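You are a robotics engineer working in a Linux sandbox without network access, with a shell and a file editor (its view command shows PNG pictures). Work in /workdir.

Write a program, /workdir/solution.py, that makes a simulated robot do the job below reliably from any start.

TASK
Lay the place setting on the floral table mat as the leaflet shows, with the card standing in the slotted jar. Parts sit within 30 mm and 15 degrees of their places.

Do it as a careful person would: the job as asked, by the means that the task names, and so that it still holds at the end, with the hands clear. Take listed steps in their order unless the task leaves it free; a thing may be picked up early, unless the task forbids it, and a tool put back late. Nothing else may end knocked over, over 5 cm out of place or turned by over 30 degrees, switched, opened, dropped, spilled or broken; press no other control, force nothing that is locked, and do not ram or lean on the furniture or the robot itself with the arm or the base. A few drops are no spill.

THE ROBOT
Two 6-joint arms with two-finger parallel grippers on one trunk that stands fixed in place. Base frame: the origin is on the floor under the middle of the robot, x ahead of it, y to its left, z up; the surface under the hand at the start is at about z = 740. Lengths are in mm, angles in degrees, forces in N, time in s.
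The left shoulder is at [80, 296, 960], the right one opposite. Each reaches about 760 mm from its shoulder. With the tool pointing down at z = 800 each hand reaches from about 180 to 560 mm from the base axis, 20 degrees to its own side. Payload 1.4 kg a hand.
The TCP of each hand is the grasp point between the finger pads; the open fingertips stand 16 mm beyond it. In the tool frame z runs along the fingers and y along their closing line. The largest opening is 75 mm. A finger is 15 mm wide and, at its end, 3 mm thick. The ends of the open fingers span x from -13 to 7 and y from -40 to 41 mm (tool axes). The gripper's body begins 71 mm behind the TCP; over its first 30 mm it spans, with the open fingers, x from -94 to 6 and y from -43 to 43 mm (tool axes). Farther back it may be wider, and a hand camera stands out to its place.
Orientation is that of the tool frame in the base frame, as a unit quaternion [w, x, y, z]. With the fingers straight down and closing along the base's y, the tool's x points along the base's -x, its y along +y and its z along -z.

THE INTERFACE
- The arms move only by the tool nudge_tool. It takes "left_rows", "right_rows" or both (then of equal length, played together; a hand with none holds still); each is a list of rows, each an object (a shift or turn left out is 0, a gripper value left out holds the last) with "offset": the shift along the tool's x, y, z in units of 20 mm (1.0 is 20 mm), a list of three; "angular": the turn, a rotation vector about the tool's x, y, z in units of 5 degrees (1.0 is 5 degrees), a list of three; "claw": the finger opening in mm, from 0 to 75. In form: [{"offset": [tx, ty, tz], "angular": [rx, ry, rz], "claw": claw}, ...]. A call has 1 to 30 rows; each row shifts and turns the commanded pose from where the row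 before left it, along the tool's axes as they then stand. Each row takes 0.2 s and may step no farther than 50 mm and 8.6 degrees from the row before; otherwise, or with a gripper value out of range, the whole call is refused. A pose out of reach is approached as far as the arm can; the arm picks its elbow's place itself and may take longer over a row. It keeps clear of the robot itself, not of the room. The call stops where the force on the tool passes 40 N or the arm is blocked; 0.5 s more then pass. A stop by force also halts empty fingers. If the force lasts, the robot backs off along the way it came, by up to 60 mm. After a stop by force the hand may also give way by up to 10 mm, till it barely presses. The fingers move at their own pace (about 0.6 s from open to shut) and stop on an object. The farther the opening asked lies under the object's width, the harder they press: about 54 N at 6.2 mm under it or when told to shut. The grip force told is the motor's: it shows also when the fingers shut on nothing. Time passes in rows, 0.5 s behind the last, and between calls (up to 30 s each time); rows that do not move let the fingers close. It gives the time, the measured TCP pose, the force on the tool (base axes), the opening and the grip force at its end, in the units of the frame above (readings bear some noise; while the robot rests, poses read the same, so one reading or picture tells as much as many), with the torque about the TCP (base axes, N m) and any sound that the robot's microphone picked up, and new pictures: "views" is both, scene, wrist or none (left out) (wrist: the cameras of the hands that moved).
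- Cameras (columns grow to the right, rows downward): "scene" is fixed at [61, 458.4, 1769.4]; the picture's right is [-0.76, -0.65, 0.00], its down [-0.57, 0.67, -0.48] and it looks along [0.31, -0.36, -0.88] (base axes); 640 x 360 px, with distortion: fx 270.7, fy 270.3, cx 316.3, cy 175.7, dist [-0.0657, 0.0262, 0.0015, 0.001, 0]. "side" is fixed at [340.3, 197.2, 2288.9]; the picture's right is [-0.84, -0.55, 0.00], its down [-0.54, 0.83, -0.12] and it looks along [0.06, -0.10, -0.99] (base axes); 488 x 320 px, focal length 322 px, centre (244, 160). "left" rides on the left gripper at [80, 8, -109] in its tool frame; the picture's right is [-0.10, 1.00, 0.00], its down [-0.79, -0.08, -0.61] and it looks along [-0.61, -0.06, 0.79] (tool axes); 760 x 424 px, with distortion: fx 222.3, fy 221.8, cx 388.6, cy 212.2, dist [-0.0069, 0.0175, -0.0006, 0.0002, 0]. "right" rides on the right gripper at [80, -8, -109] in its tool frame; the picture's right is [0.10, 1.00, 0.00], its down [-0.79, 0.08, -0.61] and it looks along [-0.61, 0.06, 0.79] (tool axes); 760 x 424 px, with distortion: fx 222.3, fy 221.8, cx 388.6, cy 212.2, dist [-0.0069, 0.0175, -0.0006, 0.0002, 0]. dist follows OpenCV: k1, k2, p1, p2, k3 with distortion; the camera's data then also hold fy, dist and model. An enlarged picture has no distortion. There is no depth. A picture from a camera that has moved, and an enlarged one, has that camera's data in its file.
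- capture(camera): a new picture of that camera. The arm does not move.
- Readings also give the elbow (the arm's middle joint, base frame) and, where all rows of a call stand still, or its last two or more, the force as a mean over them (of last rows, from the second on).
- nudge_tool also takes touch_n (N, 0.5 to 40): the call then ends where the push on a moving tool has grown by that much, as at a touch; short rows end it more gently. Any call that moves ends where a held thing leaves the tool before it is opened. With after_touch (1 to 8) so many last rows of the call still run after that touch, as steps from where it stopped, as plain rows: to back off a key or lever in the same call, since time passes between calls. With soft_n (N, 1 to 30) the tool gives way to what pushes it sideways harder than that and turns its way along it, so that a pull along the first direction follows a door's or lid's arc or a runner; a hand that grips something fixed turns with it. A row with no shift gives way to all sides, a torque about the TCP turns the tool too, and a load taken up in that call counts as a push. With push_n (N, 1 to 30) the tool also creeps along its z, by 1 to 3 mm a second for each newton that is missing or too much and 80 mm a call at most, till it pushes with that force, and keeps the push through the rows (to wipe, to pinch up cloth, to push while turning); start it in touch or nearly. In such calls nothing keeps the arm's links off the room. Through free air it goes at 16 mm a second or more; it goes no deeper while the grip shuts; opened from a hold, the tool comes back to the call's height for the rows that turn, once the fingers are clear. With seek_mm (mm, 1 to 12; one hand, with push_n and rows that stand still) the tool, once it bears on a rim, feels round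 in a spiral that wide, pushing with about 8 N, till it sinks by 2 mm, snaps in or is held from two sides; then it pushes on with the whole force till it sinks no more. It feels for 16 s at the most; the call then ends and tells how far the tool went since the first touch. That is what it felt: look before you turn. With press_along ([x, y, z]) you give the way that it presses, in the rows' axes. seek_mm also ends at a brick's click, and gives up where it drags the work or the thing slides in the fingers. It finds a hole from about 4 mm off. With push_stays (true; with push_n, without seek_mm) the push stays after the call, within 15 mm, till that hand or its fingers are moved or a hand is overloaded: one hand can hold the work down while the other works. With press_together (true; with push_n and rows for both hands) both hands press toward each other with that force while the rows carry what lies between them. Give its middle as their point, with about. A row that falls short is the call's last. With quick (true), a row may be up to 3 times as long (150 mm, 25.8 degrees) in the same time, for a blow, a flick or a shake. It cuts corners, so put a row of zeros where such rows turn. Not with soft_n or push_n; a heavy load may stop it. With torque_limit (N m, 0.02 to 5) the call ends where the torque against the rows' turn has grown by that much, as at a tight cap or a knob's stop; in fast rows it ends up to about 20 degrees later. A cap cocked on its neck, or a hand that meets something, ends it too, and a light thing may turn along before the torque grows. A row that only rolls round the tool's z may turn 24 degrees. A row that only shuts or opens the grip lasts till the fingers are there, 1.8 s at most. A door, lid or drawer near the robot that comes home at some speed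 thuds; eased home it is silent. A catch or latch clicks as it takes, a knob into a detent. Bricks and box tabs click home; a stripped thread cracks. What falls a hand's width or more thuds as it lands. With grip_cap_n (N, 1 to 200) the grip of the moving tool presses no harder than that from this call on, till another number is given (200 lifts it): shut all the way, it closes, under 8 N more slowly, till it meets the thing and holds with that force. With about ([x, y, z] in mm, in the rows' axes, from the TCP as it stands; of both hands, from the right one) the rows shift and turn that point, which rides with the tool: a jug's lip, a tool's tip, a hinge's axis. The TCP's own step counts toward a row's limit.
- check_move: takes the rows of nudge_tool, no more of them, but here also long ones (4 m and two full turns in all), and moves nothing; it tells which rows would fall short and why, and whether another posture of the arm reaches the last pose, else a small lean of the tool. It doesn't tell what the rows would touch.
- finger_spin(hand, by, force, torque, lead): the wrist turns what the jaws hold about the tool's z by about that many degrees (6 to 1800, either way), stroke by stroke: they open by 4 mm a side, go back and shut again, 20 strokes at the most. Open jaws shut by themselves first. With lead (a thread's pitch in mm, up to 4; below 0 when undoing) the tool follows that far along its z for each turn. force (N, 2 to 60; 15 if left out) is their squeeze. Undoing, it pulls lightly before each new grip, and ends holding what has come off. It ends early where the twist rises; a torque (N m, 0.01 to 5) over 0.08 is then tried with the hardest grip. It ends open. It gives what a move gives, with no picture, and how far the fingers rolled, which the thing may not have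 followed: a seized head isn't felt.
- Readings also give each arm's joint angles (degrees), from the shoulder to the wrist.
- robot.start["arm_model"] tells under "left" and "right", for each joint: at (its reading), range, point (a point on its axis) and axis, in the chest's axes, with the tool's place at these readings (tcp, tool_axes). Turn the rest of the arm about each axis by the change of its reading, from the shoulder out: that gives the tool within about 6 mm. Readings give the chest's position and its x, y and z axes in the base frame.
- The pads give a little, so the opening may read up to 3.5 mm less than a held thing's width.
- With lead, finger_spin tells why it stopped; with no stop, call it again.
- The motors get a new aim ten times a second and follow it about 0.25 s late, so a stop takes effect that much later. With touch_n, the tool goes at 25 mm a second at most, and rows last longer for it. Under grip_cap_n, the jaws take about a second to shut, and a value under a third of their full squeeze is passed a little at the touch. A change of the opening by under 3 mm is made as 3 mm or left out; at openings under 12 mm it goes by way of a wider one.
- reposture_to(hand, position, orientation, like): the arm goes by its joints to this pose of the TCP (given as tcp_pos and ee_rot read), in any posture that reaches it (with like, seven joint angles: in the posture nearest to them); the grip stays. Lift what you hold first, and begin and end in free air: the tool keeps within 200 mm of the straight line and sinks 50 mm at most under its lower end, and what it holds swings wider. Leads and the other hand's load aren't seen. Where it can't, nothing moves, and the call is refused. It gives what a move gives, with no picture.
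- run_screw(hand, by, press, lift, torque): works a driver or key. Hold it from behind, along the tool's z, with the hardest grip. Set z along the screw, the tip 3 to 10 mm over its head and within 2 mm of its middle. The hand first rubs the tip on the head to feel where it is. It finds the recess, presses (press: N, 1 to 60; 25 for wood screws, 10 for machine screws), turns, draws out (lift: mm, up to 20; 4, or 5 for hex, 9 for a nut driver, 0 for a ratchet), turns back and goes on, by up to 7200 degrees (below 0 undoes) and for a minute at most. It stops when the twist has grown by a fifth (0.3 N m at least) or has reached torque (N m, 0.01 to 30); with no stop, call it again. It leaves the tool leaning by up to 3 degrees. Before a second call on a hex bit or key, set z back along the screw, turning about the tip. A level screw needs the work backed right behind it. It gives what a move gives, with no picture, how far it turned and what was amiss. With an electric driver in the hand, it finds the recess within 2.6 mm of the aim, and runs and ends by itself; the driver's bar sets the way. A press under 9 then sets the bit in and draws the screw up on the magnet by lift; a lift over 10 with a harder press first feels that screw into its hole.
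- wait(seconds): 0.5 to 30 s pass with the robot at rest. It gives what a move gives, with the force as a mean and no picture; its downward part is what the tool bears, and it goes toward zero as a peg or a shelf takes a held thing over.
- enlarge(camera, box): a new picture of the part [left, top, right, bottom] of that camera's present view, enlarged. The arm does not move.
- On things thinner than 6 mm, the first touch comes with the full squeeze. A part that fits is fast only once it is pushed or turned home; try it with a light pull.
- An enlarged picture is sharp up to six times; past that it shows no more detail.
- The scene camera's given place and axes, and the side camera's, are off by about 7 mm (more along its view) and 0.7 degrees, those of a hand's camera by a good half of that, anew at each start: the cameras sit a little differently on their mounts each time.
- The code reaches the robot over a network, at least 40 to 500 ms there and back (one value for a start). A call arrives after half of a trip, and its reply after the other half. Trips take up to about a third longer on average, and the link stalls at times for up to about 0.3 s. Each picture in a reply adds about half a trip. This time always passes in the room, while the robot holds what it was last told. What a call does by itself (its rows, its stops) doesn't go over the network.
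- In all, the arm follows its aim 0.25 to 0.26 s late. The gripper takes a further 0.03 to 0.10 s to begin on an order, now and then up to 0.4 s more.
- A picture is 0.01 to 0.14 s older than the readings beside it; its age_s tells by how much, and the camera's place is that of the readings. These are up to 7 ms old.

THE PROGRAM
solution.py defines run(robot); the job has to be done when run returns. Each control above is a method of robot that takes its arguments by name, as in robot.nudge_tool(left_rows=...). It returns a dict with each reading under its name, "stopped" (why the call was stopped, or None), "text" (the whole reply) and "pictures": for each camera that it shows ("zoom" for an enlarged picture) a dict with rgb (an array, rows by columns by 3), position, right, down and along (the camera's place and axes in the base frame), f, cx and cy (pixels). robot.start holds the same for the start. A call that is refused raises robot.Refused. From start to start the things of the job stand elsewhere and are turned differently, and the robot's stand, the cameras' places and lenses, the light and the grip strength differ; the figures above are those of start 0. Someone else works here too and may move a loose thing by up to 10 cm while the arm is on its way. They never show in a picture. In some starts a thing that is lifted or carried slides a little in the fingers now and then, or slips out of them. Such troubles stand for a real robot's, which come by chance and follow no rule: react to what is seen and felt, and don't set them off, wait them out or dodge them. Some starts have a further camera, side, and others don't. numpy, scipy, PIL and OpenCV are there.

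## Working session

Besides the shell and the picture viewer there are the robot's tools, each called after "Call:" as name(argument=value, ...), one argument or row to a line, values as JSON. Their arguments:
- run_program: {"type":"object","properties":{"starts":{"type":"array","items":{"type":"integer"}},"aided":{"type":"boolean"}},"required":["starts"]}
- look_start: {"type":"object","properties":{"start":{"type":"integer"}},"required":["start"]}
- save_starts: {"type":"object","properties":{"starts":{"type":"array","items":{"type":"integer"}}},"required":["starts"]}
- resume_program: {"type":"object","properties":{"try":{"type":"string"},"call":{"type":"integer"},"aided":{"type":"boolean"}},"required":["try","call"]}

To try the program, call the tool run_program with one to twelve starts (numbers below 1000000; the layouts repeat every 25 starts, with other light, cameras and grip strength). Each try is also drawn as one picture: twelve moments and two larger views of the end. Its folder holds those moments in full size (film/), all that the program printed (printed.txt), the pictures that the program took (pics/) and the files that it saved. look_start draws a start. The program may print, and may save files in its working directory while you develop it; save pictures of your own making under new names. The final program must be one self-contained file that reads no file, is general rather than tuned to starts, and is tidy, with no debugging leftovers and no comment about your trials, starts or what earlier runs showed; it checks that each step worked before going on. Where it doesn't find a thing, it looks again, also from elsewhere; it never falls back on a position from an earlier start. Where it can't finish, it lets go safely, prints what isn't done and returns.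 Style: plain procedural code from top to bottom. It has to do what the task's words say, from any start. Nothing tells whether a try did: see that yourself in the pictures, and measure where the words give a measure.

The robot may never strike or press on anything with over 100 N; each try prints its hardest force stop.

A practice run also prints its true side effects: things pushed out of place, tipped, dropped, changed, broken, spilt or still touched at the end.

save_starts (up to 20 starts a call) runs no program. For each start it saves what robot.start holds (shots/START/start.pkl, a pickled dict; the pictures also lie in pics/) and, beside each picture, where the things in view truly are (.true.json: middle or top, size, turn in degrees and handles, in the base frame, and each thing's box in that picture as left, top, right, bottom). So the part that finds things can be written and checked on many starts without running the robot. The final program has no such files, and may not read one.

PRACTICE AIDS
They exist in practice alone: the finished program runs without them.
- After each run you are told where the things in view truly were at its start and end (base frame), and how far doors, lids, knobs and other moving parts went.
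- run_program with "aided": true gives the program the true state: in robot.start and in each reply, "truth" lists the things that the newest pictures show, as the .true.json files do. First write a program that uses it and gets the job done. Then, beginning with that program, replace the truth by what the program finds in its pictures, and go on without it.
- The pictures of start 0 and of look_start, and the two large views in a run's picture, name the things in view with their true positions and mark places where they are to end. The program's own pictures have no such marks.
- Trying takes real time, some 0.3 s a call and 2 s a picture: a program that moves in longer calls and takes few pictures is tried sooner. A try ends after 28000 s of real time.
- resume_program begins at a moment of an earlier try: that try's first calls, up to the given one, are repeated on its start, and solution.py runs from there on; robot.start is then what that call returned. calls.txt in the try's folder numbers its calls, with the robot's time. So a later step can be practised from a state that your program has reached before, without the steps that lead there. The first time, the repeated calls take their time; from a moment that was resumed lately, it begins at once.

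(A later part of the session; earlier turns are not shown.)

```bash
cd /workdir; cat src/30_motion.py src/40_camera.py src/45_look.py
```

```text
# ---------------------------------------------------------------- moving

def parked(hand):
    return np.array([25.0 * SIDE[hand], -12, 108, 72, 0, 0])


def read_joints(hand):
    """The joint angles that belong to the last read tool pose."""
    w, x, y, z = S.reading[hand + "_ee_rot"]
    tool = shift(*S.reading[hand + "_tcp_pos"])
    tool[:3, :3] = Rotation.from_quat([x, y, z, w]).as_matrix()
    return solve_joints(inv(foot(hand)) @ tool)


def tool_now(hand):
    return true_tool(hand, read_joints(hand))


def opening_now(hand):
    return max(S.reading[hand + "_opening"], 0.0)


def sag(hand, joints):
    """By how much the load pulls the joints from their command."""
    return SERVO_GIVE * weight_torque(chain(joints), load_weights(hand))


def regain(hand):
    """After a stop, make the command known again by ordering the pose that holds the hand where it is."""
    for each in HANDS:
        S.aim[each] = S.command[each] = read_joints(each)
    command = S.aim[hand] - sag(hand, S.aim[hand])
    pose = foot(hand) @ chain(command)[-1]
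    try:
        S.reading = S.robot.reposture_to(hand=hand, position=pose[:3, 3].tolist(), like=list(S.reading[hand + "_joint angles"]),
                                         orientation=np.roll(Rotation.from_matrix(pose[:3, :3]).as_quat(), 1).tolist())
        S.command[hand] = command
    except S.robot.Refused:
        pass


def send(hand, rows, **options):
    """Play rows on one hand. False if the arm was stopped."""
    for first in range(0, len(rows), 30):
        S.reading = S.robot.nudge_tool(**{hand + "_rows": rows[first:first + 30]}, **options)
        if S.reading["stopped"]:
            regain(hand)
            return False
    return True


def follow(hand, joints, opening=None, trim=0.0, **options):
    """Go through these joint angles. The command makes up for the load and for friction, and ends with the trim."""
    joints = np.vstack([S.aim[hand], joints])
    slack = [S.slack[hand]]
    for step in np.diff(joints, axis=0):
        slack.append(np.clip(slack[-1] + 2 * step, -SERVO_FRICTION, SERVO_FRICTION))
    commands = joints - sag(hand, joints) + slack
    blend = np.minimum(np.arange(len(joints)) / min(len(joints) - 1, 3), 1)[:, None]
    commands += (1 - blend) * (S.command[hand] - commands[0]) + blend * trim
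    corners = chain(commands)[-1]
    poses = np.concatenate([corners[:1]] + [between(a, b, 42) for a, b in zip(corners, corners[1:])])
    steps = [to_vector(step) for step in inv(poses[:-1]) @ poses[1:]]
    rows = [{"offset": (step[:3] / 20).tolist(), "angular": (step[3:] / 5).tolist()} for step in steps]
    if opening is not None:
        rows[0]["claw"] = float(opening)
    S.aim[hand], S.command[hand], S.slack[hand], S.trim[hand] = joints[-1], commands[-1], slack[-1], trim
    return send(hand, rows, **options)


def stay(hand, rows, trim=0.0):
    return follow(hand, np.tile(S.aim[hand], (rows, 1)), trim=trim)


def aim_miss(hand):
    """Where the aim lies from the tool: shift and turn in the tool's axes."""
    return to_vector(inv(tool_now(hand)) @ true_tool(hand, S.aim[hand]))


def settle(hand, tolerance=1.5, tries=4):
    """Take up what the soft joints leave between the aim and the tool."""
    for _ in range(tries):
        miss = aim_miss(hand)
        if norm(miss[:3]) < tolerance and norm(miss[3:]) < 0.8:
            break
        behind = S.aim[hand] - read_joints(hand)
        S.slack[hand] = np.clip(S.slack[hand] + behind, -SERVO_FRICTION, SERVO_FRICTION)
        if not stay(hand, 2, np.clip(S.trim[hand] + 0.7 * behind, -4, 4)):
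            return False
    return True


def glide(hand, tool, step=10, **options):
    """Move the tool straight to a true pose."""
    return follow(hand, joints_for(hand, between(true_tool(hand, S.aim[hand]), tool, step)), **options)


def set_fingers(hand, opening, **options):
    send(hand, [{"claw": float(opening)}], **options)
    return opening_now(hand)


def joint_line(a, b):
    return np.linspace(a, b, 2 + int(np.abs(b - a).max() / 1.5))


def paced(path):
    """Joint angles along a path in steps that fit one row; slower, and gentle at the ends, with a load."""
    poses = chain(path)[-1]
    steps = np.array([to_vector(step) for step in inv(poses[:-1]) @ poses[1:]])
    rows = np.r_[0, np.cumsum(np.maximum(norm(steps[:, :3], axis=1) / 38, norm(steps[:, 3:], axis=1) / 7.6))]
    share = np.linspace(0, 1, int(rows[-1] * (2.2 if S.load else 1)) + 2)[1:]
    share = (1 - np.cos(np.pi * share)) / 2 if S.load else share
    return np.stack([np.interp(share * rows[-1], rows, joint) for joint in path.T], -1)


def raised(hand, joints, height):
    """Joint angles with the tool higher up and, where that is out of reach, nearer."""
    tool = true_tool(hand, joints)
    inward = foot(hand)[:2, 3] - tool[:2, 3]
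    for back in (0, 30, 70):
        higher = joints_for(hand, shift(*(back * inward / norm(inward)), height) @ tool)
        if joint_margin(hand, higher) > 0:
            return higher
    return np.clip(higher, JOINT_LOW, JOINT_HIGH)


def detours(hand, start, goal):
    """Postures to pass: the tool drawn back from each end to where it has the most room, and a high one between."""
    ends = []
    for joints in (start, goal):
        tool = true_tool(hand, joints)
        moves = grid((-60, -30, 0), (-40, 0, 40), (0, 30, 60))
        drawn = joints_for(hand, shift(*moves.T) @ tool @ shift(0, 0, np.array([[0], [-50]]))).reshape(-1, 6)
        drawn = np.vstack([joints, drawn[joint_margin(hand, drawn) > 0]])
        room = clearance(hand, np.linspace(joints, drawn, 5)[1:], 40, S.things)
        ends.append(drawn[np.argmax(room.sum(0) - norm(drawn - joints, axis=1) / 10)])
    vias = np.vstack([np.mean(ends, axis=0), parked(hand), S.library[hand][::40]])
    vias = vias[clearance(hand, vias, 40, S.things) > 30]
    return [(*ends, via) for via in sorted(vias, key=lambda via: norm(ends - via, axis=1).sum())[:40]]


def routes(hand, start, goal):
    """Ways between two postures, each as a list of paths: first those that keep a load level, lower before higher."""
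    if S.load:
        first, last = true_tool(hand, np.array([start, goal])) @ S.load.pose
        for up, down, out in ((0, 0, 0), (25, 25, 0), (0, 0, 50), (25, 25, 50), (60, 0, 0), (0, 60, 0), (60, 60, 0),
                              (60, 60, 50), (110, 110, 0)):
            a, b = shift(0, 0, up) @ first, shift(0, 0, down) @ last
            across = np.concatenate([a[None], between(a, b, 12)])
            across[:, 0, 3] += out * np.sin(np.linspace(0, np.pi, len(across)))
            pieces = [np.concatenate([first[None], between(first, a, 12)]), across, np.concatenate([b[None], between(b, last, 12)])]
            paths = [joints_for(hand, piece @ inv(S.load.pose)) for piece in pieces if norm(piece[0] - piece[-1]) > 0]
            if paths and joint_margin(hand, np.vstack(paths)).min() > -1:
                yield paths
    yield [joint_line(start, goal)]
    middle = np.array([(start[0] + goal[0]) / 2, 5, 90, 65, 0, 0])
    heights = ((0, 25), (25, 0), (25, 25), (0, 60), (60, 0), (60, 60), (0, 120), (120, 0), (120, 120))
    for up, down, via in [(*pair, []) for pair in heights] + [(height, height, [middle]) for height in (0, 50, 120) if not S.load]:
        corners = [start, raised(hand, start, up), *via, raised(hand, goal, down), goal]
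        yield [joint_line(a, b) for a, b in zip(corners, corners[1:])]
    for first, last, via in detours(hand, start, goal) if not S.load else ():
        corners = [start, first, via, last, goal]
        yield [joint_line(a, b) for a, b in zip(corners, corners[1:])]


def find_way(hand, start, goal, opening):
    """The first clear way between two postures, in steps of one row, or None."""
    ends = clearance(hand, np.array([start, goal]), opening, S.things)
    for paths in routes(hand, start, goal):
        checked = np.vstack(paths)
        places = chain(checked)[-1][:, :3, 3]
        needed = np.min([end - 1 + 0.15 * norm(places - places[index], axis=1) for end, index in zip(ends, (0, -1))], axis=0)
        if (clearance(hand, checked, opening, S.things) >= np.minimum(needed, 14 if S.load else 18)).all():
            return np.vstack([paced(path) for path in paths])
    return None


def travel(hand, goal, opening=None):
    """Take the hand to these joint angles and let it come to rest, with the other hand out of the way."""
    other = HANDS[hand == "left"]
    if S.working == other:
        park(other)
    S.working = hand
    way = find_way(hand, S.aim[hand], goal, max(opening_now(hand), opening or 0))
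    if way is None or not follow(hand, np.vstack([way, [goal] * 4]), opening):
        return False
    if norm(aim_miss(hand)[:3]) > 15:
        regain(hand)
        return follow(hand, paced(joint_line(S.aim[hand], goal))) and norm(aim_miss(hand)[:3]) < 15
    return True


def park(hand):
    S.working = None
    for _ in range(3):
        if np.abs(S.aim[hand] - parked(hand)).max() < 1 or travel(hand, parked(hand)):
            break
        follow(hand, paced(joint_line(S.aim[hand], raised(hand, S.aim[hand], 40))))
    S.working = None


# ---------------------------------------------------------------- cameras

def given_pose(picture):
    pose = shift(*picture["position"])
    pose[:3, :3] = Rotation.from_matrix(np.c_[picture["right"], picture["down"], picture["along"]]).as_matrix()
    return pose


def to_pixels(lens, local):
    """Pixel coordinates of points given in the camera's frame."""
    depth = np.maximum(local[..., 2], 1.0)
    x, y = np.clip(local[..., 0] / depth, -3, 3), np.clip(local[..., 1] / depth, -3, 3)
    k1, k2, p1, p2, k3 = lens.get("dist", np.zeros(5))
    r2 = x * x + y * y
    gain = 1 + r2 * (k1 + r2 * (k2 + r2 * k3))
    u = x * gain + 2 * p1 * x * y + p2 * (r2 + 2 * x * x)
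    v = y * gain + 2 * p2 * x * y + p1 * (r2 + 2 * y * y)
    return np.stack([lens["cx"] + lens["f"] * u, lens["cy"] + lens.get("fy", lens["f"]) * v], -1)


def project(view, points):
    return to_pixels(view.lens, (points - view.pose[:3, 3]) @ view.pose[:3, :3])


def free_mask(hand, lens, opening):
    """Which pixels the hand's own fingers and body leave free."""
    mask = np.ones(lens["rgb"].shape[:2], np.uint8)
    mount = inv(from_vector(S.error[hand][12:18]) @ S.mount[hand])
    fingers = [finger_points(opening, side) for side in (-1, 1)]
    parts = [finger[finger[:, 0] > -45] for finger in fingers] + [finger[finger[:, 2] < -35] for finger in fingers]
    for part in parts + [grid((-94, 8), (-46, 46), (-62, -87)), grid((-73, -15), (-29, 29), (-87, -125))]:
        padded = (part[:, None] + grid(*[(-1.5, 1.5)] * 3)).reshape(-1, 3)
        cv2.fillConvexPoly(mask, cv2.convexHull(to_pixels(lens, apply(mount, padded)).astype(np.int32)), 0)
    return mask


def in_mask(mask, pixels):
    u, v = np.rint(pixels[..., 0]).astype(int), np.rint(pixels[..., 1]).astype(int)
    inside = (u > 1) & (v > 1) & (u < mask.shape[1] - 2) & (v < mask.shape[0] - 2)
    return inside & (mask[np.where(inside, v, 0), np.where(inside, u, 0)] > 0)


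def take_view(hand, points=None):
    """A picture from the hand's camera, enlarged round the points if there are any."""
    if points is None:
        lens = S.robot.capture(camera=hand)["pictures"][hand]
    else:
        size = np.array(S.lens[hand]["rgb"].shape[1::-1])
        pixels = np.clip(to_pixels(S.lens[hand], apply(inv(true_camera(hand, read_joints(hand))), points)), 0, size)
        half = size * np.clip((np.ptp(pixels, axis=0) / size).max(), 1 / 6, 1) / 2
        centre = np.clip((pixels.min(0) + pixels.max(0)) / 2, half, size - half)
        box = np.r_[centre - half, centre + half].round().astype(int).tolist()
        lens = S.robot.enlarge(camera=hand, box=box)["pictures"]["zoom"]
    joints = solve_joints(inv(foot(hand)) @ given_pose(lens) @ inv(S.mount[hand]))
    return SimpleNamespace(hand=hand, lens=lens, rgb=lens["rgb"].astype(np.float32), joints=joints,
                           pose=true_camera(hand, joints), free=free_mask(hand, lens, opening_now(hand)))


def sample(image, pixels):
    """Values of an image at pixel coordinates of shape (rows, columns, 2)."""
    return cv2.remap(image, pixels.astype(np.float32), None, cv2.INTER_LINEAR, borderMode=cv2.BORDER_REPLICATE)


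def posture_library(hand):
    """A spread of postures from which to pick the ones to look from."""
    random = np.random.default_rng(0)
    joints = random.uniform([-85, -25, 44, 0, -60, -112], [85, 75, 135, 0, 60, 112], (60000, 6))
    joints[:, 3] = random.uniform(105, 195, len(joints)) - joints[:, 1] - joints[:, 2]
    joints = joints[joint_margin(hand, joints) > 0]
    tool = (foot(hand) @ chain(joints)[-1])[:, :3, 3]
    return joints[(tool[:, 2] > TABLE + 70) & (tool[:, 0] > 170) & (tool[:, 1] * SIDE[hand] > -200)]


def in_sight(hand, cameras, points):
    """For each camera pose, which of the points are in its picture and not behind the hand."""
    pixels = to_pixels(S.lens[hand], apply(inv(cameras), points))
    mask = cv2.erode(free_mask(hand, S.lens[hand], opening_now(hand)), np.ones((15, 15)), borderValue=0)
    mask[:, :70] = mask[:, -70:] = 0
    return in_mask(mask, pixels)


def go_to_cheapest(hand, cost):
    """Travel to the cheapest posture of the library that is clear and can be reached."""
    for batch in np.split(np.argsort(cost)[:1500], 5):
        postures = S.library[hand][batch[np.isfinite(cost[batch])]]
        for joints in postures[clearance(hand, postures, opening_now(hand), S.things) > 20][:3]:
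            if travel(hand, joints):
                return True
    return False


# ---------------------------------------------------------------- calibration on the mat

def mat_border(half):
    """Points along a rectangle in the mat's frame, and their outward normals."""
    points, normals = [], []
    for axis in (0, 1):
        for sign in (-1, 1):
            for t in np.linspace(-0.94, 0.94, 24):
                points.append(np.r_[np.roll([sign, t], axis) * half, 0])
                normals.append(np.r_[np.roll([sign, 0], axis), 0])
    return np.array(points), np.array(normals, float)


def paleness(view):
    """High on white and blue, low on wood and on dark things."""
    return np.log(view.rgb[..., 2] + 30)


def locate_mat(view):
    """Coarse search for the mat together with the wrist's offsets, by the mat's pale edge."""
    step = 5.0
    xs, ys = np.arange(60, 760, step), np.arange(-520, 520, step)
    floor = grid(xs, ys, [MAT_TOP]).reshape(len(xs), len(ys), 3)
    kernel = np.zeros(2 * (MAT_HALF / step).astype(int) + 9, np.float32)
    kernel[:], kernel[4:-4, 4:-4], kernel[8:-8, 8:-8] = -1, 1, 0
    pale = cv2.GaussianBlur(paleness(view), (0, 0), 1.5)
    level = np.percentile(pale[view.free > 0], 90) - 0.35
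    best = -np.inf
    for offsets in grid(*[(-6, -3, 0, 3, 6)] * 3):
        error = S.error[view.hand] + np.r_[0, 0, 0, offsets, np.zeros(16)]
        view.pose = true_camera(view.hand, view.joints, error)
        pixels = project(view, floor)
        top = np.clip(sample(pale, pixels) - level, -0.15, 0.15) * in_mask(view.free, pixels)
        score = cv2.filter2D(top.astype(np.float32), -1, kernel, borderType=cv2.BORDER_CONSTANT)
        if score.max() > best:
            best, found = score.max(), (error, floor.reshape(-1, 3)[score.argmax()])
    return found


def find_mat_line(view, mat, window):
    """Rays through the mat's blue border line, and the border points and normals that they belong to."""
    points, normals = mat_border(MAT_LINE)
    steps = np.arange(-window - 15, window + 15.1, 0.25)
    pixels = project(view, apply(mat, points[:, None] + normals[:, None] * steps[:, None]))
    red, pale = sample(np.log(view.rgb[..., 0] + 30), pixels), sample(paleness(view), pixels)
    line = np.minimum(red[:, 40:-80], red[:, 80:-40]) - red[:, 60:-60]
    line = np.minimum(line, 0.5) * (pale[:, 36:-84] - pale[:, 120:] > 0.15) * in_mask(view.free, pixels[:, 120:])
    line *= in_mask(view.free, pixels[:, 36:-84])
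    near = np.abs(np.arange(line.shape[1]) - line.argmax(1)[:, None]) <= 14
    weight = np.clip(line - line.max(1, keepdims=True) / 2, 0, None) * near
    found = np.flatnonzero(line.max(1) > 0.06)
    offsets = (weight[found] @ steps[60:-60]) / weight[found].sum(1)
    rays = apply(inv(view.pose) @ mat, points[found] + normals[found] * offsets[:, None])
    return rays / norm(rays, axis=1, keepdims=True), points[found], normals[found]


def line_misses(camera, mat, rays, points, normals):
    """By how much each ray passes the border line, in mm at a standard range."""
    local = inv(mat) @ camera
    planes = np.cross(points - local[:3, 3], normals[:, [1, 0, 2]] * (1, -1, 0))
    return 300 * ((rays @ local[:3, :3].T) * planes).sum(1) / norm(planes, axis=1)


def fit_arms(views, softness):
    """Fit the errors of the arms that took the views, and the mat's pose, to the border line."""
    hands = sorted({view.hand for view in views})

    def residuals(x):
        mat = standing(x[0], x[1], MAT_TOP, x[2])
        parts = [x[2:3] / 3]
        for hand, error in zip(hands, np.split(x[3:], len(hands))):
            own = [view for view in views if view.hand == hand]
            cameras = true_camera(hand, np.array([view.joints for view in own]), error)
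            miss = np.concatenate([line_misses(camera, mat, *view.line) for view, camera in zip(own, cameras)])
            parts += [(error - ERROR_MEAN) / ERROR_SPREAD, 0.4 * miss / (1 + (miss / softness) ** 2) ** 0.35]
        return np.concatenate(parts)

    mat = S.things["mat"]
    start = np.concatenate([mat[:2, 3], [yaw_of(mat)]] + [S.error[hand] for hand in hands])
    x = least_squares(residuals, start, x_scale=np.r_[10, 10, 1, np.tile(ERROR_SPREAD, len(hands))], max_nfev=6).x
    S.error.update(zip(hands, np.split(x[3:], len(hands))))
    S.things["mat"] = standing(x[0], x[1], MAT_TOP, x[2])
    for view in views:
        view.pose = true_camera(view.hand, view.joints)


def add_calibration_view(view, views):
    """Refit with one more view. False, with nothing changed, if the border line was not found in it."""
    before = dict(S.error), S.things["mat"]
    if not views:
        S.error[view.hand], centre = locate_mat(view)
        S.things["mat"] = shift(*centre)
    view.pose = true_camera(view.hand, view.joints)
    for window, softness in ((22, 6), (6, 2)):
        view.line = find_mat_line(view, S.things["mat"], window)
        fit_arms(views + [view], softness)
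    if (np.abs(line_misses(view.pose, S.things["mat"], *view.line)) < 2.5).sum() < 35:
        S.error, S.things["mat"] = before
        return False
    views.append(view)
    return True


def calibrate(hand):
    """Look at the mat from postures that differ as much as they can, and fit the arm's errors. Returns the views."""
    used, views = [], []
    postures = S.library[hand]
    while len(views) < 8:
        if len(used) >= 14:
            raise Unfinished(f"the {hand} camera does not find the mat")
        if len(views) < 3:
            cameras = true_camera(hand, postures)
            border = apply(S.things["mat"], mat_border(MAT_HALF * (1.05 if views else 1.25))[0][::4])
            share = in_sight(hand, cameras, border).mean(-1)
            steepness = (cameras[:, 2, 3] - MAT_TOP) / norm(cameras[:, :3, 3] - S.things["mat"][:3, 3], axis=1)
        novelty = np.min([norm((postures - old) * [1.5, 1, 1, 1.2, 1.2, 0.6], axis=1) for old in used] or [0], axis=0)
        cost = -250 * np.minimum(share, 0.8 if views else 1) - 100 * np.minimum(steepness, 0.85 if views else 1)
        cost -= np.minimum(novelty, 30 + 25 * len(views))
        if not go_to_cheapest(hand, cost):
            raise Unfinished(f"the {hand} arm cannot get a view of the mat")
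        used.append(S.aim[hand])
        add_calibration_view(take_view(hand), views)
    return views


# ---------------------------------------------------------------- looking

def sight(hand, cameras, points):
    """How well each camera pose shows each point: from 0 where it does not to 1 from steep above and close by."""
    rays = cameras[:, None, :3, 3] - points
    distance = norm(rays, axis=-1)
    steepness = np.clip(rays[..., 2] / distance / 0.85, 0, 1)
    return in_sight(hand, cameras, points) * steepness ** 2 * np.minimum(300 / distance, 1) * np.minimum(distance / 190, 1)


def hidden(eyes, points, names):
    """Which points the named things hide from each eye."""
    rays = eyes[..., None, :] - points
    rays /= norm(rays, axis=-1, keepdims=True)
    steps = np.r_[6:70:7, 70:330:20]
    return room_distance(points[:, None] + rays[..., None, :] * steps[:, None], names).min(-1) < 2


def sweep(hand, points, count):
    """Wide views from high up that between them show the points well."""
    cameras = true_camera(hand, S.library[hand])
    lowest = np.minimum(cameras[:, 2, 3] - 30, true_tool(hand, S.library[hand])[:, 2, 3])
    high = np.flatnonzero(lowest > TABLE + 135)
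    chosen = S.random.choice(high, len(high) // 3, replace=False)
    quality = sight(hand, cameras[chosen], points) ** 2
    need, views = np.ones(len(points)), []
    for _ in range(count):
        cost = np.full(len(cameras), np.inf)
        cost[chosen] = -quality @ need
        for view in views:
            cost[chosen] *= np.minimum(norm(cameras[chosen, :3, 3] - view.pose[:3, 3], axis=1) / 120, 1)
        if go_to_cheapest(hand, cost):
            views.append(take_view(hand))
            need *= 1 - 0.8 * sight(hand, views[-1].pose[None], points)[0] ** 2
    return views


def outline(name, pose, margin):
    """The corners of the box round a thing, widened by the margin."""
    low, high = bounds(name)
    return apply(pose, grid(*zip(low - (margin, margin, 0), high + (margin, margin, 0))))


def look_at(hand, name, earlier):
    """An enlarged view of a thing, from another side than the earlier views; None if the arm finds no place for it."""
    postures = S.library[hand]
    cameras = true_camera(hand, postures)
    points = apply(S.things[name], surface_points(name))
    points = points[::1 + len(points) // 16]
    centre = points.mean(0)
    cost = 150 * (1 - sight(hand, cameras, points).mean(-1)) + norm(postures - S.aim[hand], axis=1) / 15
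    cost += S.random.uniform(0, 6, len(cost))
    rays = cameras[:, :3, 3] - centre
    if name == "card":
        cost += 200 * np.maximum(0.6 - np.abs(rays @ S.things[name][:3, 0]) / norm(rays, axis=1), 0)
    for view in earlier:
        old = view.pose[:3, 3] - centre
        cost += 2 * np.maximum(32 - np.degrees(np.arccos(np.clip(rays @ old / norm(rays, axis=1) / norm(old), -1, 1))), 0)
    best = np.argsort(cost)[:300]
    blocked = hidden(cameras[best, :3, 3], points, screens(name)).mean(-1)
    cost[best] += 100 * blocked - 100
    return take_view(hand, outline(name, S.things[name], 25)) if go_to_cheapest(hand, cost) else None


def table_points(hand):
    """Points over the half of the table that is on this hand's side."""
    return apply(S.things["table"], grid(np.arange(-170, 451, 77), SIDE[hand] * np.arange(100, 601, 83), [20]))
```

```bash
cd /workdir; cat src/50_see.py src/55_find.py
```

```text
# ---------------------------------------------------------------- finding things in pictures

KINDS = ("yellow", "gold", "blue", "green", "pale", "edge", "dark")
# The headings, and the heights above the table, at which a thing is searched for.
TURNS = {"mat": range(-15, 16, 3), "leaflet": range(-15, 16, 3), "rest": range(-90, 90, 6), "jar": range(-90, 90, 15),
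         "card": range(-90, 90, 8), "block": range(-90, 90, 6), "fork": range(0, 360, 5), "spoon": range(0, 360, 5)}
HEIGHTS = {"big plate": (30, 3), "small plate": (30, 5), "fork": (2, 16), "spoon": (2, 16), "card": (7,), "block": (0,)}


def ramp(value, low, high):
    return np.clip((value - low) / (high - low), 0, 1)


def tints(rgb):
    """Red against green and green against blue."""
    return -np.diff(np.log(rgb + 8), axis=-1)


def learn_wood(views):
    """The tint of the bare table in these views, against which all colours are judged."""
    points = apply(S.things["table"], grid(np.arange(-200, 460, 15), np.arange(-600, 601, 15), [0]))
    seen = []
    for view in views:
        pixels = project(view, points)
        seen.append(tints(sample(view.rgb, pixels[None])[0, in_mask(view.free, pixels)]))
    seen = np.vstack(seen)
    return np.median(seen[seen.sum(1) > np.percentile(seen.sum(1), 80) - 0.2], axis=0)


def kind_maps(view):
    """For each pixel, how much it is of each of the KINDS, from 0 to 1."""
    if not hasattr(view, "maps"):
        per_mm = view.lens["f"] / max(1.15 * (view.pose[2, 3] - TABLE - 15), 100)
        blur = max(0.6 * per_mm, 0.7)
        rgb = cv2.GaussianBlur(view.rgb, (0, 0), blur)
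        red, warm = np.moveaxis(tints(rgb) - S.wood[view.hand], -1, 0)
        yellow = np.minimum(warm - 1.3 * red, 1.5 * warm)
        blue, green = ramp(-warm, 0.48, 0.6), ramp(np.minimum(-red - 0.1, warm - 1.3 * red - 0.1), 0.1, 0.22)
        level = np.log(rgb + 20)
        slope = np.sqrt(sum(cv2.Sobel(level, -1, *axis) ** 2 for axis in ((1, 0), (0, 1))).max(-1)) / 8 * blur
        size = 2 * int(4 * per_mm + 1) + 1
        valley = cv2.morphologyEx(level[..., 0], cv2.MORPH_BLACKHAT, np.ones((size, size)))
        pale = ramp(-red - warm, 0.15, 0.4) * (1 - blue) * (1 - green)
        view.maps = np.stack([ramp(yellow, 0.06, 0.16), ramp(yellow, 0.26, 0.4), blue, green, pale,
                              slope ** 2 / (slope ** 2 + 0.035 ** 2), ramp(valley, 0.15, 0.7)], -1).astype(np.float32)
    return view.maps


def rings(*radii_and_heights):
    return np.vstack([ring(radius, height, 24) @ turn(2, 7 * radius)[:3, :3] for radius, height in radii_and_heights])


def pattern(*zones):
    """Points of a thing with the kind of pixel that is expected there (weight over 0) or not expected (under 0)."""
    points = np.vstack([points for _, _, points in zones])
    kinds = np.concatenate([[KINDS.index(kind)] * len(points) for kind, _, points in zones])
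    weights = np.concatenate([[weight / len(points)] * len(points) for _, weight, points in zones])
    return SimpleNamespace(points=points, kinds=kinds, weights=weights / weights[weights > 0].sum())


def cutlery_pattern(head_x, head_half_width):
    x, y = np.random.default_rng(0).uniform((-104, -27), (104, 27), (1500, 2)).T
    half = np.interp(x, (-101, -100, 9, 12, *head_x), (-9, 6.5, 6.5, 2.5, *head_half_width))
    points, beyond, head = np.c_[x, y, np.full(len(x), 6.5)], np.abs(y) - half, x > 30
    return pattern(("yellow", 1, points[(beyond < 0) & ~head]), ("yellow", -1, points[(beyond > 0) & (beyond < 7) & ~head]),
                   ("yellow", 0.6, points[(beyond < 0) & (beyond > -6) & head]), ("gold", 0.2, points[(beyond < 0) & head]),
                   ("yellow", -0.8, points[(beyond > 0) & (beyond < 7) & head]))


def card_frame(*margins):
    """Points at these distances outside the card's outline, in its plane."""
    sides = grid([0], np.outer((-1, 1), 40 + np.array(margins)).ravel(), np.arange(15, 55, 4))
    return np.vstack([sides, grid([0], np.arange(-38, 39, 4), 55 + np.array(margins))])


PATTERNS = {
    "mat": pattern(("pale", 1, np.vstack([mat_border(MAT_HALF - inset)[0][::2] for inset in (3, 16)])),
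                   ("pale", -1, np.vstack([mat_border(MAT_HALF + outset)[0][::2] for outset in (3, 10)]))),
    "leaflet": pattern(
        ("pale", 1, grid([0], np.arange(-200, 201, 20), (4, 10, 30)) @ turn(1, -LEAFLET_LEAN)[:3, :3]),
        ("pale", 1, grid([0], (-206, -198, 198, 206), np.arange(10, 200, 20)) @ turn(1, -LEAFLET_LEAN)[:3, :3]),
        ("pale", -1, grid((-4, -10, -18), np.arange(-200, 201, 20), [0])),
        ("pale", -1, grid([0], (-222, -214, 214, 222), np.arange(0, 100, 10)) @ turn(1, -LEAFLET_LEAN)[:3, :3])),
    "big plate": pattern(("blue", 1, rings((108, 11), (110, 12), (113, 13), (126, 17), (128, 18), (129, 18.5))),
                         ("blue", -1, rings((95, 6), (103, 9), (105, 10), (132, 20), (134, 20), (140, 20)))),
    "small plate": pattern(("pale", 1, rings((90, 14), (98, 18), (102, 19), (103, 20))),
                           ("pale", -1, rings((106, 20), (108, 20), (112, 20))),
                           ("edge", 1, rings((80, 10), (90, 14), (96, 17), (101, 19), (103, 20), (104, 20))),
                           ("edge", -0.7, rings((108, 20), (110, 20), (114, 20)))),
    "bowl": pattern(("pale", 1, rings((30, 67), (55, 67), (62, 67), (64, 67))), ("pale", -0.7, rings((68, 67), (70, 67), (75, 67))),
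                    ("edge", 1, rings((65.5, 67), (66, 67), (66.5, 67))), ("edge", -1.3, rings((45, 67), (56, 67), (60, 67), (62, 67)))),
    "glass": pattern(("green", 1, rings((15, 100), (26, 100), (29, 100), (10, 60), (20, 20))),
                     ("green", -1, rings((32, 100), (34, 100), (39, 100))),
                     ("edge", 0.5, rings((30, 100), (31, 100))), ("edge", -0.5, rings((24, 100), (36, 100)))),
    "rest": pattern(("blue", 1, grid(np.arange(-47, 48, 15.6), (-82, -70, 70, 82), [18])),
                    ("blue", 1, grid((-47, -38, 0, 38, 47), np.arange(-60, 61, 20), [8])),
                    ("blue", -1, grid(np.arange(-45, 46, 15), (-96, -89, 89, 96), [12])),
                    ("blue", -1, grid((-61, -54, 54, 61), np.arange(-75, 76, 25), [8]))),
    "jar": pattern(("pale", 1, rings((8, 43), (14, 43), (19, 33))), ("pale", -0.6, rings((28, 28), (33, 28))),
                   ("edge", 1, rings((15.3, 43), (18, 38), (21, 31))), ("edge", -0.7, rings((31, 28), (35, 28))),
                   ("edge", -0.7, grid((-10, -8, -6, 6, 8, 10), (-6, -3, 0, 3, 6), [43])),
                   ("dark", 1, grid((-0.6, 0, 0.6), np.arange(-14, 15, 2), [41]))),
    "card": pattern(("pale", 1, card_frame(-1.5, -4, -9, -18)), ("pale", -0.7, card_frame(1.5, 4, 9)),
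                    ("pale", -0.6, grid(np.arange(-16, 17, 8), (-47, 47), [13])), ("blue", -1, card_frame(2, 7)),
                    ("edge", 0.6, card_frame(0, -5)), ("edge", -0.6, card_frame(6, 10))),
    "slotted card": pattern(("dark", 1, card_frame(-4)), ("edge", 0.6, card_frame(-4)),
                            ("edge", 0.6, grid([0], np.arange(-20, 21, 4), (34, 37, 40))),
                            ("edge", -1.2, grid([0], np.arange(-30, 31, 5), (19, 22, 25))),
                            ("edge", -0.6, grid([0], (-30, -27, 27, 30), np.arange(28, 44, 4)))),
    "block": pattern(("dark", 1, grid((-0.7, 0, 0.7), np.arange(-39, 40, 3), [19.5])),
                     ("edge", 1, grid((-1.5, 1.5), np.arange(-39, 40, 3), [19.5])),
                     ("edge", 0.6, np.vstack([grid((-20, 20), np.arange(-48, 49, 8), [20]), grid((-14, -5, 5, 14), (-50, 50), [20])])),
                     ("edge", -1.5, grid((-14, -9, 9, 14), np.arange(-42, 43, 7), [20])), ("dark", -0.5, grid([0], (-47, -44, 44, 47), [20])),
                     ("pale", -1, grid((-12, 12), np.arange(-42, 43, 14), [20]))),
    "spoon": cutlery_pattern((32, 35, 41, 51, 64, 77, 87, 93, 96, 97), (2.5, 8.5, 14, 18.3, 20, 18.3, 14, 8.5, 0, -9)),
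    "fork": cutlery_pattern((29, 38, 50, 73, 96, 97), (2.5, 8, 13, 11.5, 10, -9)),
}


def trust(name, view, points, faces):
    """How much a view tells about points of a thing: nothing where they are hidden, more where they show large
    and from above. The card tells little when it is not seen from one of the directions that it may face."""
    distance = norm(view.pose[:3, 3] - points, axis=-1)
    rays = (view.pose[:3, 3] - points) / distance[:, None]
    seen = in_mask(view.free, project(view, points))
    seen[seen] = ~hidden(view.pose[:3, 3], points[seen], screens(name))
    facing = 0.2 + np.minimum(8 * ((rays @ faces) ** 2).mean(-1), 3) if name == "card" else 1
    return seen * facing * np.minimum(view.lens["f"] / distance, 2) * np.clip(rays[:, 2], 0, 0.85) ** 3


def kinds_at(view, points, kinds):
    maps = kind_maps(view)
    u, v = np.moveaxis(np.rint(project(view, points)).astype(int), -1, 0)
    return maps[np.clip(v, 0, len(maps) - 1), np.clip(u, 0, maps.shape[1] - 1), kinds]


def screens(name):
    """The things that may hide a thing."""
    return all_but(name, "rest", "walls", "unseen", *CUTLERY, *SUPPORTS, *STANDS.get(name, ()))


def fit(name, pose, views, reach, rounds=12, in_depth=False):
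    """The pose near the given one at which a thing's pattern fits the views best, its score and the share seen."""
    slotted = name == "card" and pose[2, 3] > TABLE + 20
    shape, in_depth = PATTERNS["slotted card" if slotted else name], in_depth or slotted
    shares = np.array([trust(name, view, apply(pose, shape.points), pose[:3, :1]) for view in views])
    shares /= np.maximum(shares.sum(0), 0.1)
    used = [(view, share * shape.weights) for view, share in zip(views, shares) if share.mean() > 0.03]
    seen = (np.abs(shape.weights) @ sum(shares)) / np.abs(shape.weights).sum()
    spread = reach * np.array([1, 1, 1.7 * in_depth, (name in TURNS) * 60 / bounds(name)[1][:2].max(), 1.3 * in_depth])
    middle, scatter = np.zeros(5), np.eye(5)
    random = np.random.default_rng(0)
    for _ in range(rounds):
        tried = np.vstack([middle, random.multivariate_normal(middle, scatter, 120)])
        x, y, z, yaw, pitch = (tried * spread).T
        poses = shift(x, y, z) @ pose @ turn(2, yaw) @ turn(1, pitch)
        scores = sum((kinds_at(view, apply(poses, shape.points), shape.kinds) @ weights for view, weights in used), np.zeros(121))
        best = tried[np.argsort(0.004 * (tried ** 2).sum(1) - scores)[:20]]
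        middle, scatter = best.mean(0), 0.35 * scatter + 0.65 * np.cov(best.T)
    return SimpleNamespace(pose=poses[0], score=scores[0] / max(seen, 0.6), seen=seen)


def guesses(name, views, centre, reach, heights):
    """The most promising poses of a thing on the table within reach of a centre."""
    step = 4.0
    shape = PATTERNS[name]
    low, high = (apply(S.things["table"], [bounds("table")[side]])[0, :2] for side in (0, 1))
    xs, ys = (np.arange(max(c - reach, a + 20), min(c + reach, b - 20), step) for c, a, b in zip(centre, low, high))
    pad = int(norm(shape.points[:, :2], axis=1).max() / step) + 2
    wide = [axis[0] + step * np.arange(-pad, len(axis) + pad) for axis in (xs, ys)]
    coarse = grid(wide[0][::4], wide[1][::4], [TABLE + heights[0] + shape.points[:, 2].mean()])
    shares = [trust(name, view, coarse, np.eye(3)[:, :2]).reshape(len(wide[0][::4]), -1) for view in views]
    total = np.maximum(sum(shares), 0.1)
    used = [(view, np.kron(share / total, np.ones((4, 4)))[:len(wide[0]), :len(wide[1])])
            for view, share in zip(views, shares) if share.any()]
    blind = 0.5 * (1 - sum((share for _, share in used), np.zeros((len(wide[0]), len(wide[1]))))).astype(np.float32)
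    layers, found = {}, []
    kept = np.random.default_rng(0).choice(len(shape.points), 150, p=np.abs(shape.weights) / np.abs(shape.weights).sum())
    for height in heights:
        for yaw in TURNS.get(name, [0]):
            score = np.zeros((len(xs), len(ys)), np.float32)
            for (x, y, z), kind, weight in zip(apply(turn(2, yaw), shape.points[kept]), shape.kinds[kept], shape.weights[kept]):
                z = TABLE + 6 * round((height + z) / 6)
                if z not in layers:
                    points = grid(*wide, [z]).reshape(len(wide[0]), -1, 3)
                    layers[z] = np.zeros((len(KINDS),) + points.shape[:2], np.float32)
                    for view, share in used:
                        layers[z][:, share > 0] += kinds_at(view, points[share > 0], slice(None)).T * share[share > 0]
                i, j = pad + round(x / step), pad + round(y / step)
                window = np.s_[i:i + len(xs), j:j + len(ys)]
                score += layers[z][kind][window] if weight > 0 else -layers[z][kind][window] - blind[window]
            for i, j in np.argwhere((score == cv2.dilate(score, np.ones((11, 11)))) & (score > max(0.7 * score.max(), 0))):
                found.append((score[i, j], xs[i], ys[j], TABLE + height, yaw))
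    best = []
    for _, x, y, z, yaw in sorted(found, reverse=True):
        if len(best) < 12 and all(np.hypot(x - a, y - b) > 25 or abs(wrap(yaw - c)) > 25 for a, b, _, c in best):
            best.append((x, y, z, yaw))
    return [standing(*spot) for spot in best]


def put_on_support(name, pose):
    """The pose with the height of what the thing stands on there."""
    height = ground(pose[:3, 3]) if name != "mat" else MAT_TOP
    for stand, rise in STANDS.get(name, {}).items():
        if stand in S.things and apart(pose, S.things[stand]) < bounds(stand)[1][0]:
            height = max(height, S.things[stand][2, 3] + rise)
    return standing(*pose[:2, 3], height, yaw_of(pose))


def resting(pose):
    """The pose that a piece of cutlery takes there, on the two highest supports before and behind its middle."""
    along = np.arange(-94.0, 85, 6)
    level = standing(*pose[:2, 3], TABLE, yaw_of(pose))
    columns = apply(level, grid(along, (-3, 3), np.arange(30))).reshape(len(along), -1, 3)
    supports = [name for name in ("mat", "rest", "block", *PLATES) if name in S.things]
    tops = np.where(room_distance(columns, supports) < 0.5, columns[..., 2], TABLE).max(1) - TABLE
    back, front = along < 0, along > 0
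    slopes = (tops[front] - tops[back, None]) / (along[front] - along[back, None])
    heights = tops[back, None] - slopes * along[back, None]
    return level @ shift(0, 0, heights.max()) @ turn(1, -np.degrees(np.arctan(slopes.flat[heights.argmax()])))


def refit(name, pose, views):
    """A fine fit. Cutlery gets the height at which it must rest, unless it clearly lies higher."""
    found = free = fit(name, pose, views, 2, 10, name in CUTLERY)
    if name in CUTLERY:
        for reach in (4, 2):
            found = fit(name, resting(found.pose), views, reach, 6)
        found.pose = resting(found.pose)
    return free if (free.pose - found.pose)[2, 3] > 22 and free.score > found.score else found


def occupied(name, pose):
    """Whether another known thing is where the middle of this one would be."""
    if name in CUTLERY:
        other = S.things.get(CUTLERY[name == "spoon"])
        return other is not None and (np.abs(apply(inv(other) @ pose, grid((-50, 50), [0], [0]))[:, :2]) < (130, 6)).all()
    stack = next((stack for stack in STACKS if name in stack), ())
    others = all_but(name, "walls", "unseen", *SUPPORTS, *CUTLERY, *stack)
    column = apply(pose, grid([0], [0], np.arange(1, bounds(name)[1][2], 3)))
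    return name not in ("mat", "leaflet") and room_distance(column, others).min() < 0


def search(name, views, centre, reach):
    """The fits of a thing within reach of a centre, the best first."""
    poses = guesses(name, views, centre, reach, HEIGHTS.get(name, (4,)))
    poses = [pose if name in CUTLERY or name == "card" or pose[2, 3] > TABLE + 20 else put_on_support(name, pose) for pose in poses]
    poses = [pose for pose in poses if not occupied(name, pose)][:5]
    if name in S.things and norm(S.things[name][:2, 3] - centre) < reach:
        poses.append(S.things[name])
    fits = sorted((fit(name, pose, views, 4, 6, name in CUTLERY) for pose in poses), key=lambda found: -found.score)
    distinct = [found for i, found in enumerate(fits) if all(apart(found.pose, other.pose) > 20 for other in fits[:i])]
    return sorted((refit(name, found.pose, views) for found in distinct[:3] if found.score > 0.15), key=lambda found: -found.score)


# ---------------------------------------------------------------- keeping track of things

LIKELY, SURE, PLAIN = 0.3, 0.42, 0.56


def hand_for(pose):
    """The hand that looks at a place."""
    return S.working if S.working and abs(pose[1, 3]) < 130 else HANDS[int(pose[1, 3] < 0)]


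def believe(name, pose):
    """Note where a thing is, and with it the stand that it must be on."""
    S.things[name] = pose
    if name in PLATES and pose[2, 3] > TABLE + 20:
        S.things[name.replace("plate", "riser")] = shift(0, 0, -30) @ pose
    if name == "card" and pose[2, 3] < TABLE + 20:
        S.things["block"] = shift(0, 0, -7) @ pose


def mistaken(name, found, views):
    """Whether what was found as the fork is rather the spoon, or the other way round."""
    return name in CUTLERY and fit(CUTLERY[name == "spoon"], found.pose, views, 2, 10).score > found.score + 0.03


def confirm(name, known=True):
    """Look closely at a thing where it is believed to be, and put the belief right. False if it is not there.
    A poorer fit will do for a known thing that shows just where it is expected."""
    for _ in range(2):
        believed, views, fits = S.things[name], [], []
        for _ in range(4):
            view = look_at(hand_for(believed), name, views)
            views += [view] if view else []
            fits = search(name, views, believed[:2, 3], 50) if len(views) >= 2 else []
            fits = [found for found in fits if not mistaken(name, found, views)]
            if len(views) >= 2 and (not fits or fits[0].seen > 0.7 and not LIKELY < fits[0].score < SURE):
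                break
        if not fits or fits[0].score < (LIKELY if known and apart(fits[0].pose, believed) < 8 else SURE):
            return False
        believe(name, fits[0].pose)
        if apart(believed, fits[0].pose) < 25:
            break
    return True


def pick_out(name, views, centre, reach, closely):
    """Search the views for a thing and note where it is. False if it is not in them."""
    before = dict(S.things)
    S.things.pop(name, None)
    for found in search(name, views, centre, reach):
        believe(name, found.pose)
        if found.score > PLAIN and not closely or found.score > LIKELY and confirm(name, False):
            return True
    S.things = before
    return False


def find_anywhere(name, views, closely):
    """Search the whole table for a thing, with new views from elsewhere for as long as it does not show."""
    centre, reach = (S.things["mat"][:2, 3] + (270, 0), 160) if name == "leaflet" else (S.things["table"][:2, 3], 900)
    for _ in range(3):
        if views and pick_out(name, views, centre, reach, closely):
            return
        views = [view for hand in HANDS for view in sweep(hand, table_points(hand), 4)]
    raise Unfinished(f"the {name} is not to be found")


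def locate(name):
    """Make sure where a thing is now: where it was, near there, or anywhere."""
    if not confirm(name):
        believed = S.things[name]
        views = sweep(hand_for(believed), believed[:3, 3] + grid(*[np.arange(-180, 181, 60)] * 2, [0]), 3)
        if not pick_out(name, views, believed[:2, 3], 200, True):
            find_anywhere(name, [], True)


def glance(name, pose, reach, hands=HANDS):
    """Fit a thing near a pose in new pictures of those cameras that see it from where they are; None if none does."""
    points = apply(pose, PATTERNS[name].points[::5])
    views = [take_view(hand, outline(name, pose, 25)) for hand in hands
             if sight(hand, true_camera(hand, read_joints(hand))[None], points).mean() > 0.06]
    found = fit(name, pose, views, reach) if views else None
    return found if found and found.seen > 0.3 else None


def mat_views():
    """Wide views of the mat; if they show it moved, the belief is put right."""
    mat = S.things["mat"]
    points = apply(mat, grid(np.arange(-170, 171, 68), np.arange(-225, 226, 75), [0]))
    views = sweep(S.working or "left", points, 3)
    for found in search("mat", views, mat[:2, 3], 130)[:1]:
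        if found.score > SURE and norm(apply(found.pose @ inv(mat), points) - points, axis=1).max() > 9:
            S.things["mat"] = found.pose
    return views


def check_mat():
    found = glance("mat", S.things["mat"], 4, [S.working or "left"])
    if found and (found.score < SURE or apart(found.pose, S.things["mat"]) > 8):
        mat_views()


def survey():
    """Find everything on the table."""
    views = []
    for hand in HANDS[::-1]:
        views += sweep(hand, table_points(hand), 5)
        S.wood[hand] = learn_wood([view for view in views if view.hand == hand])
    for name in ("leaflet", *PLATES, "bowl", "glass", "rest", "jar", "card"):
        find_anywhere(name, views, False)
    del S.things["unseen"]
    for name in CUTLERY:
        find_anywhere(name, views, True)
```

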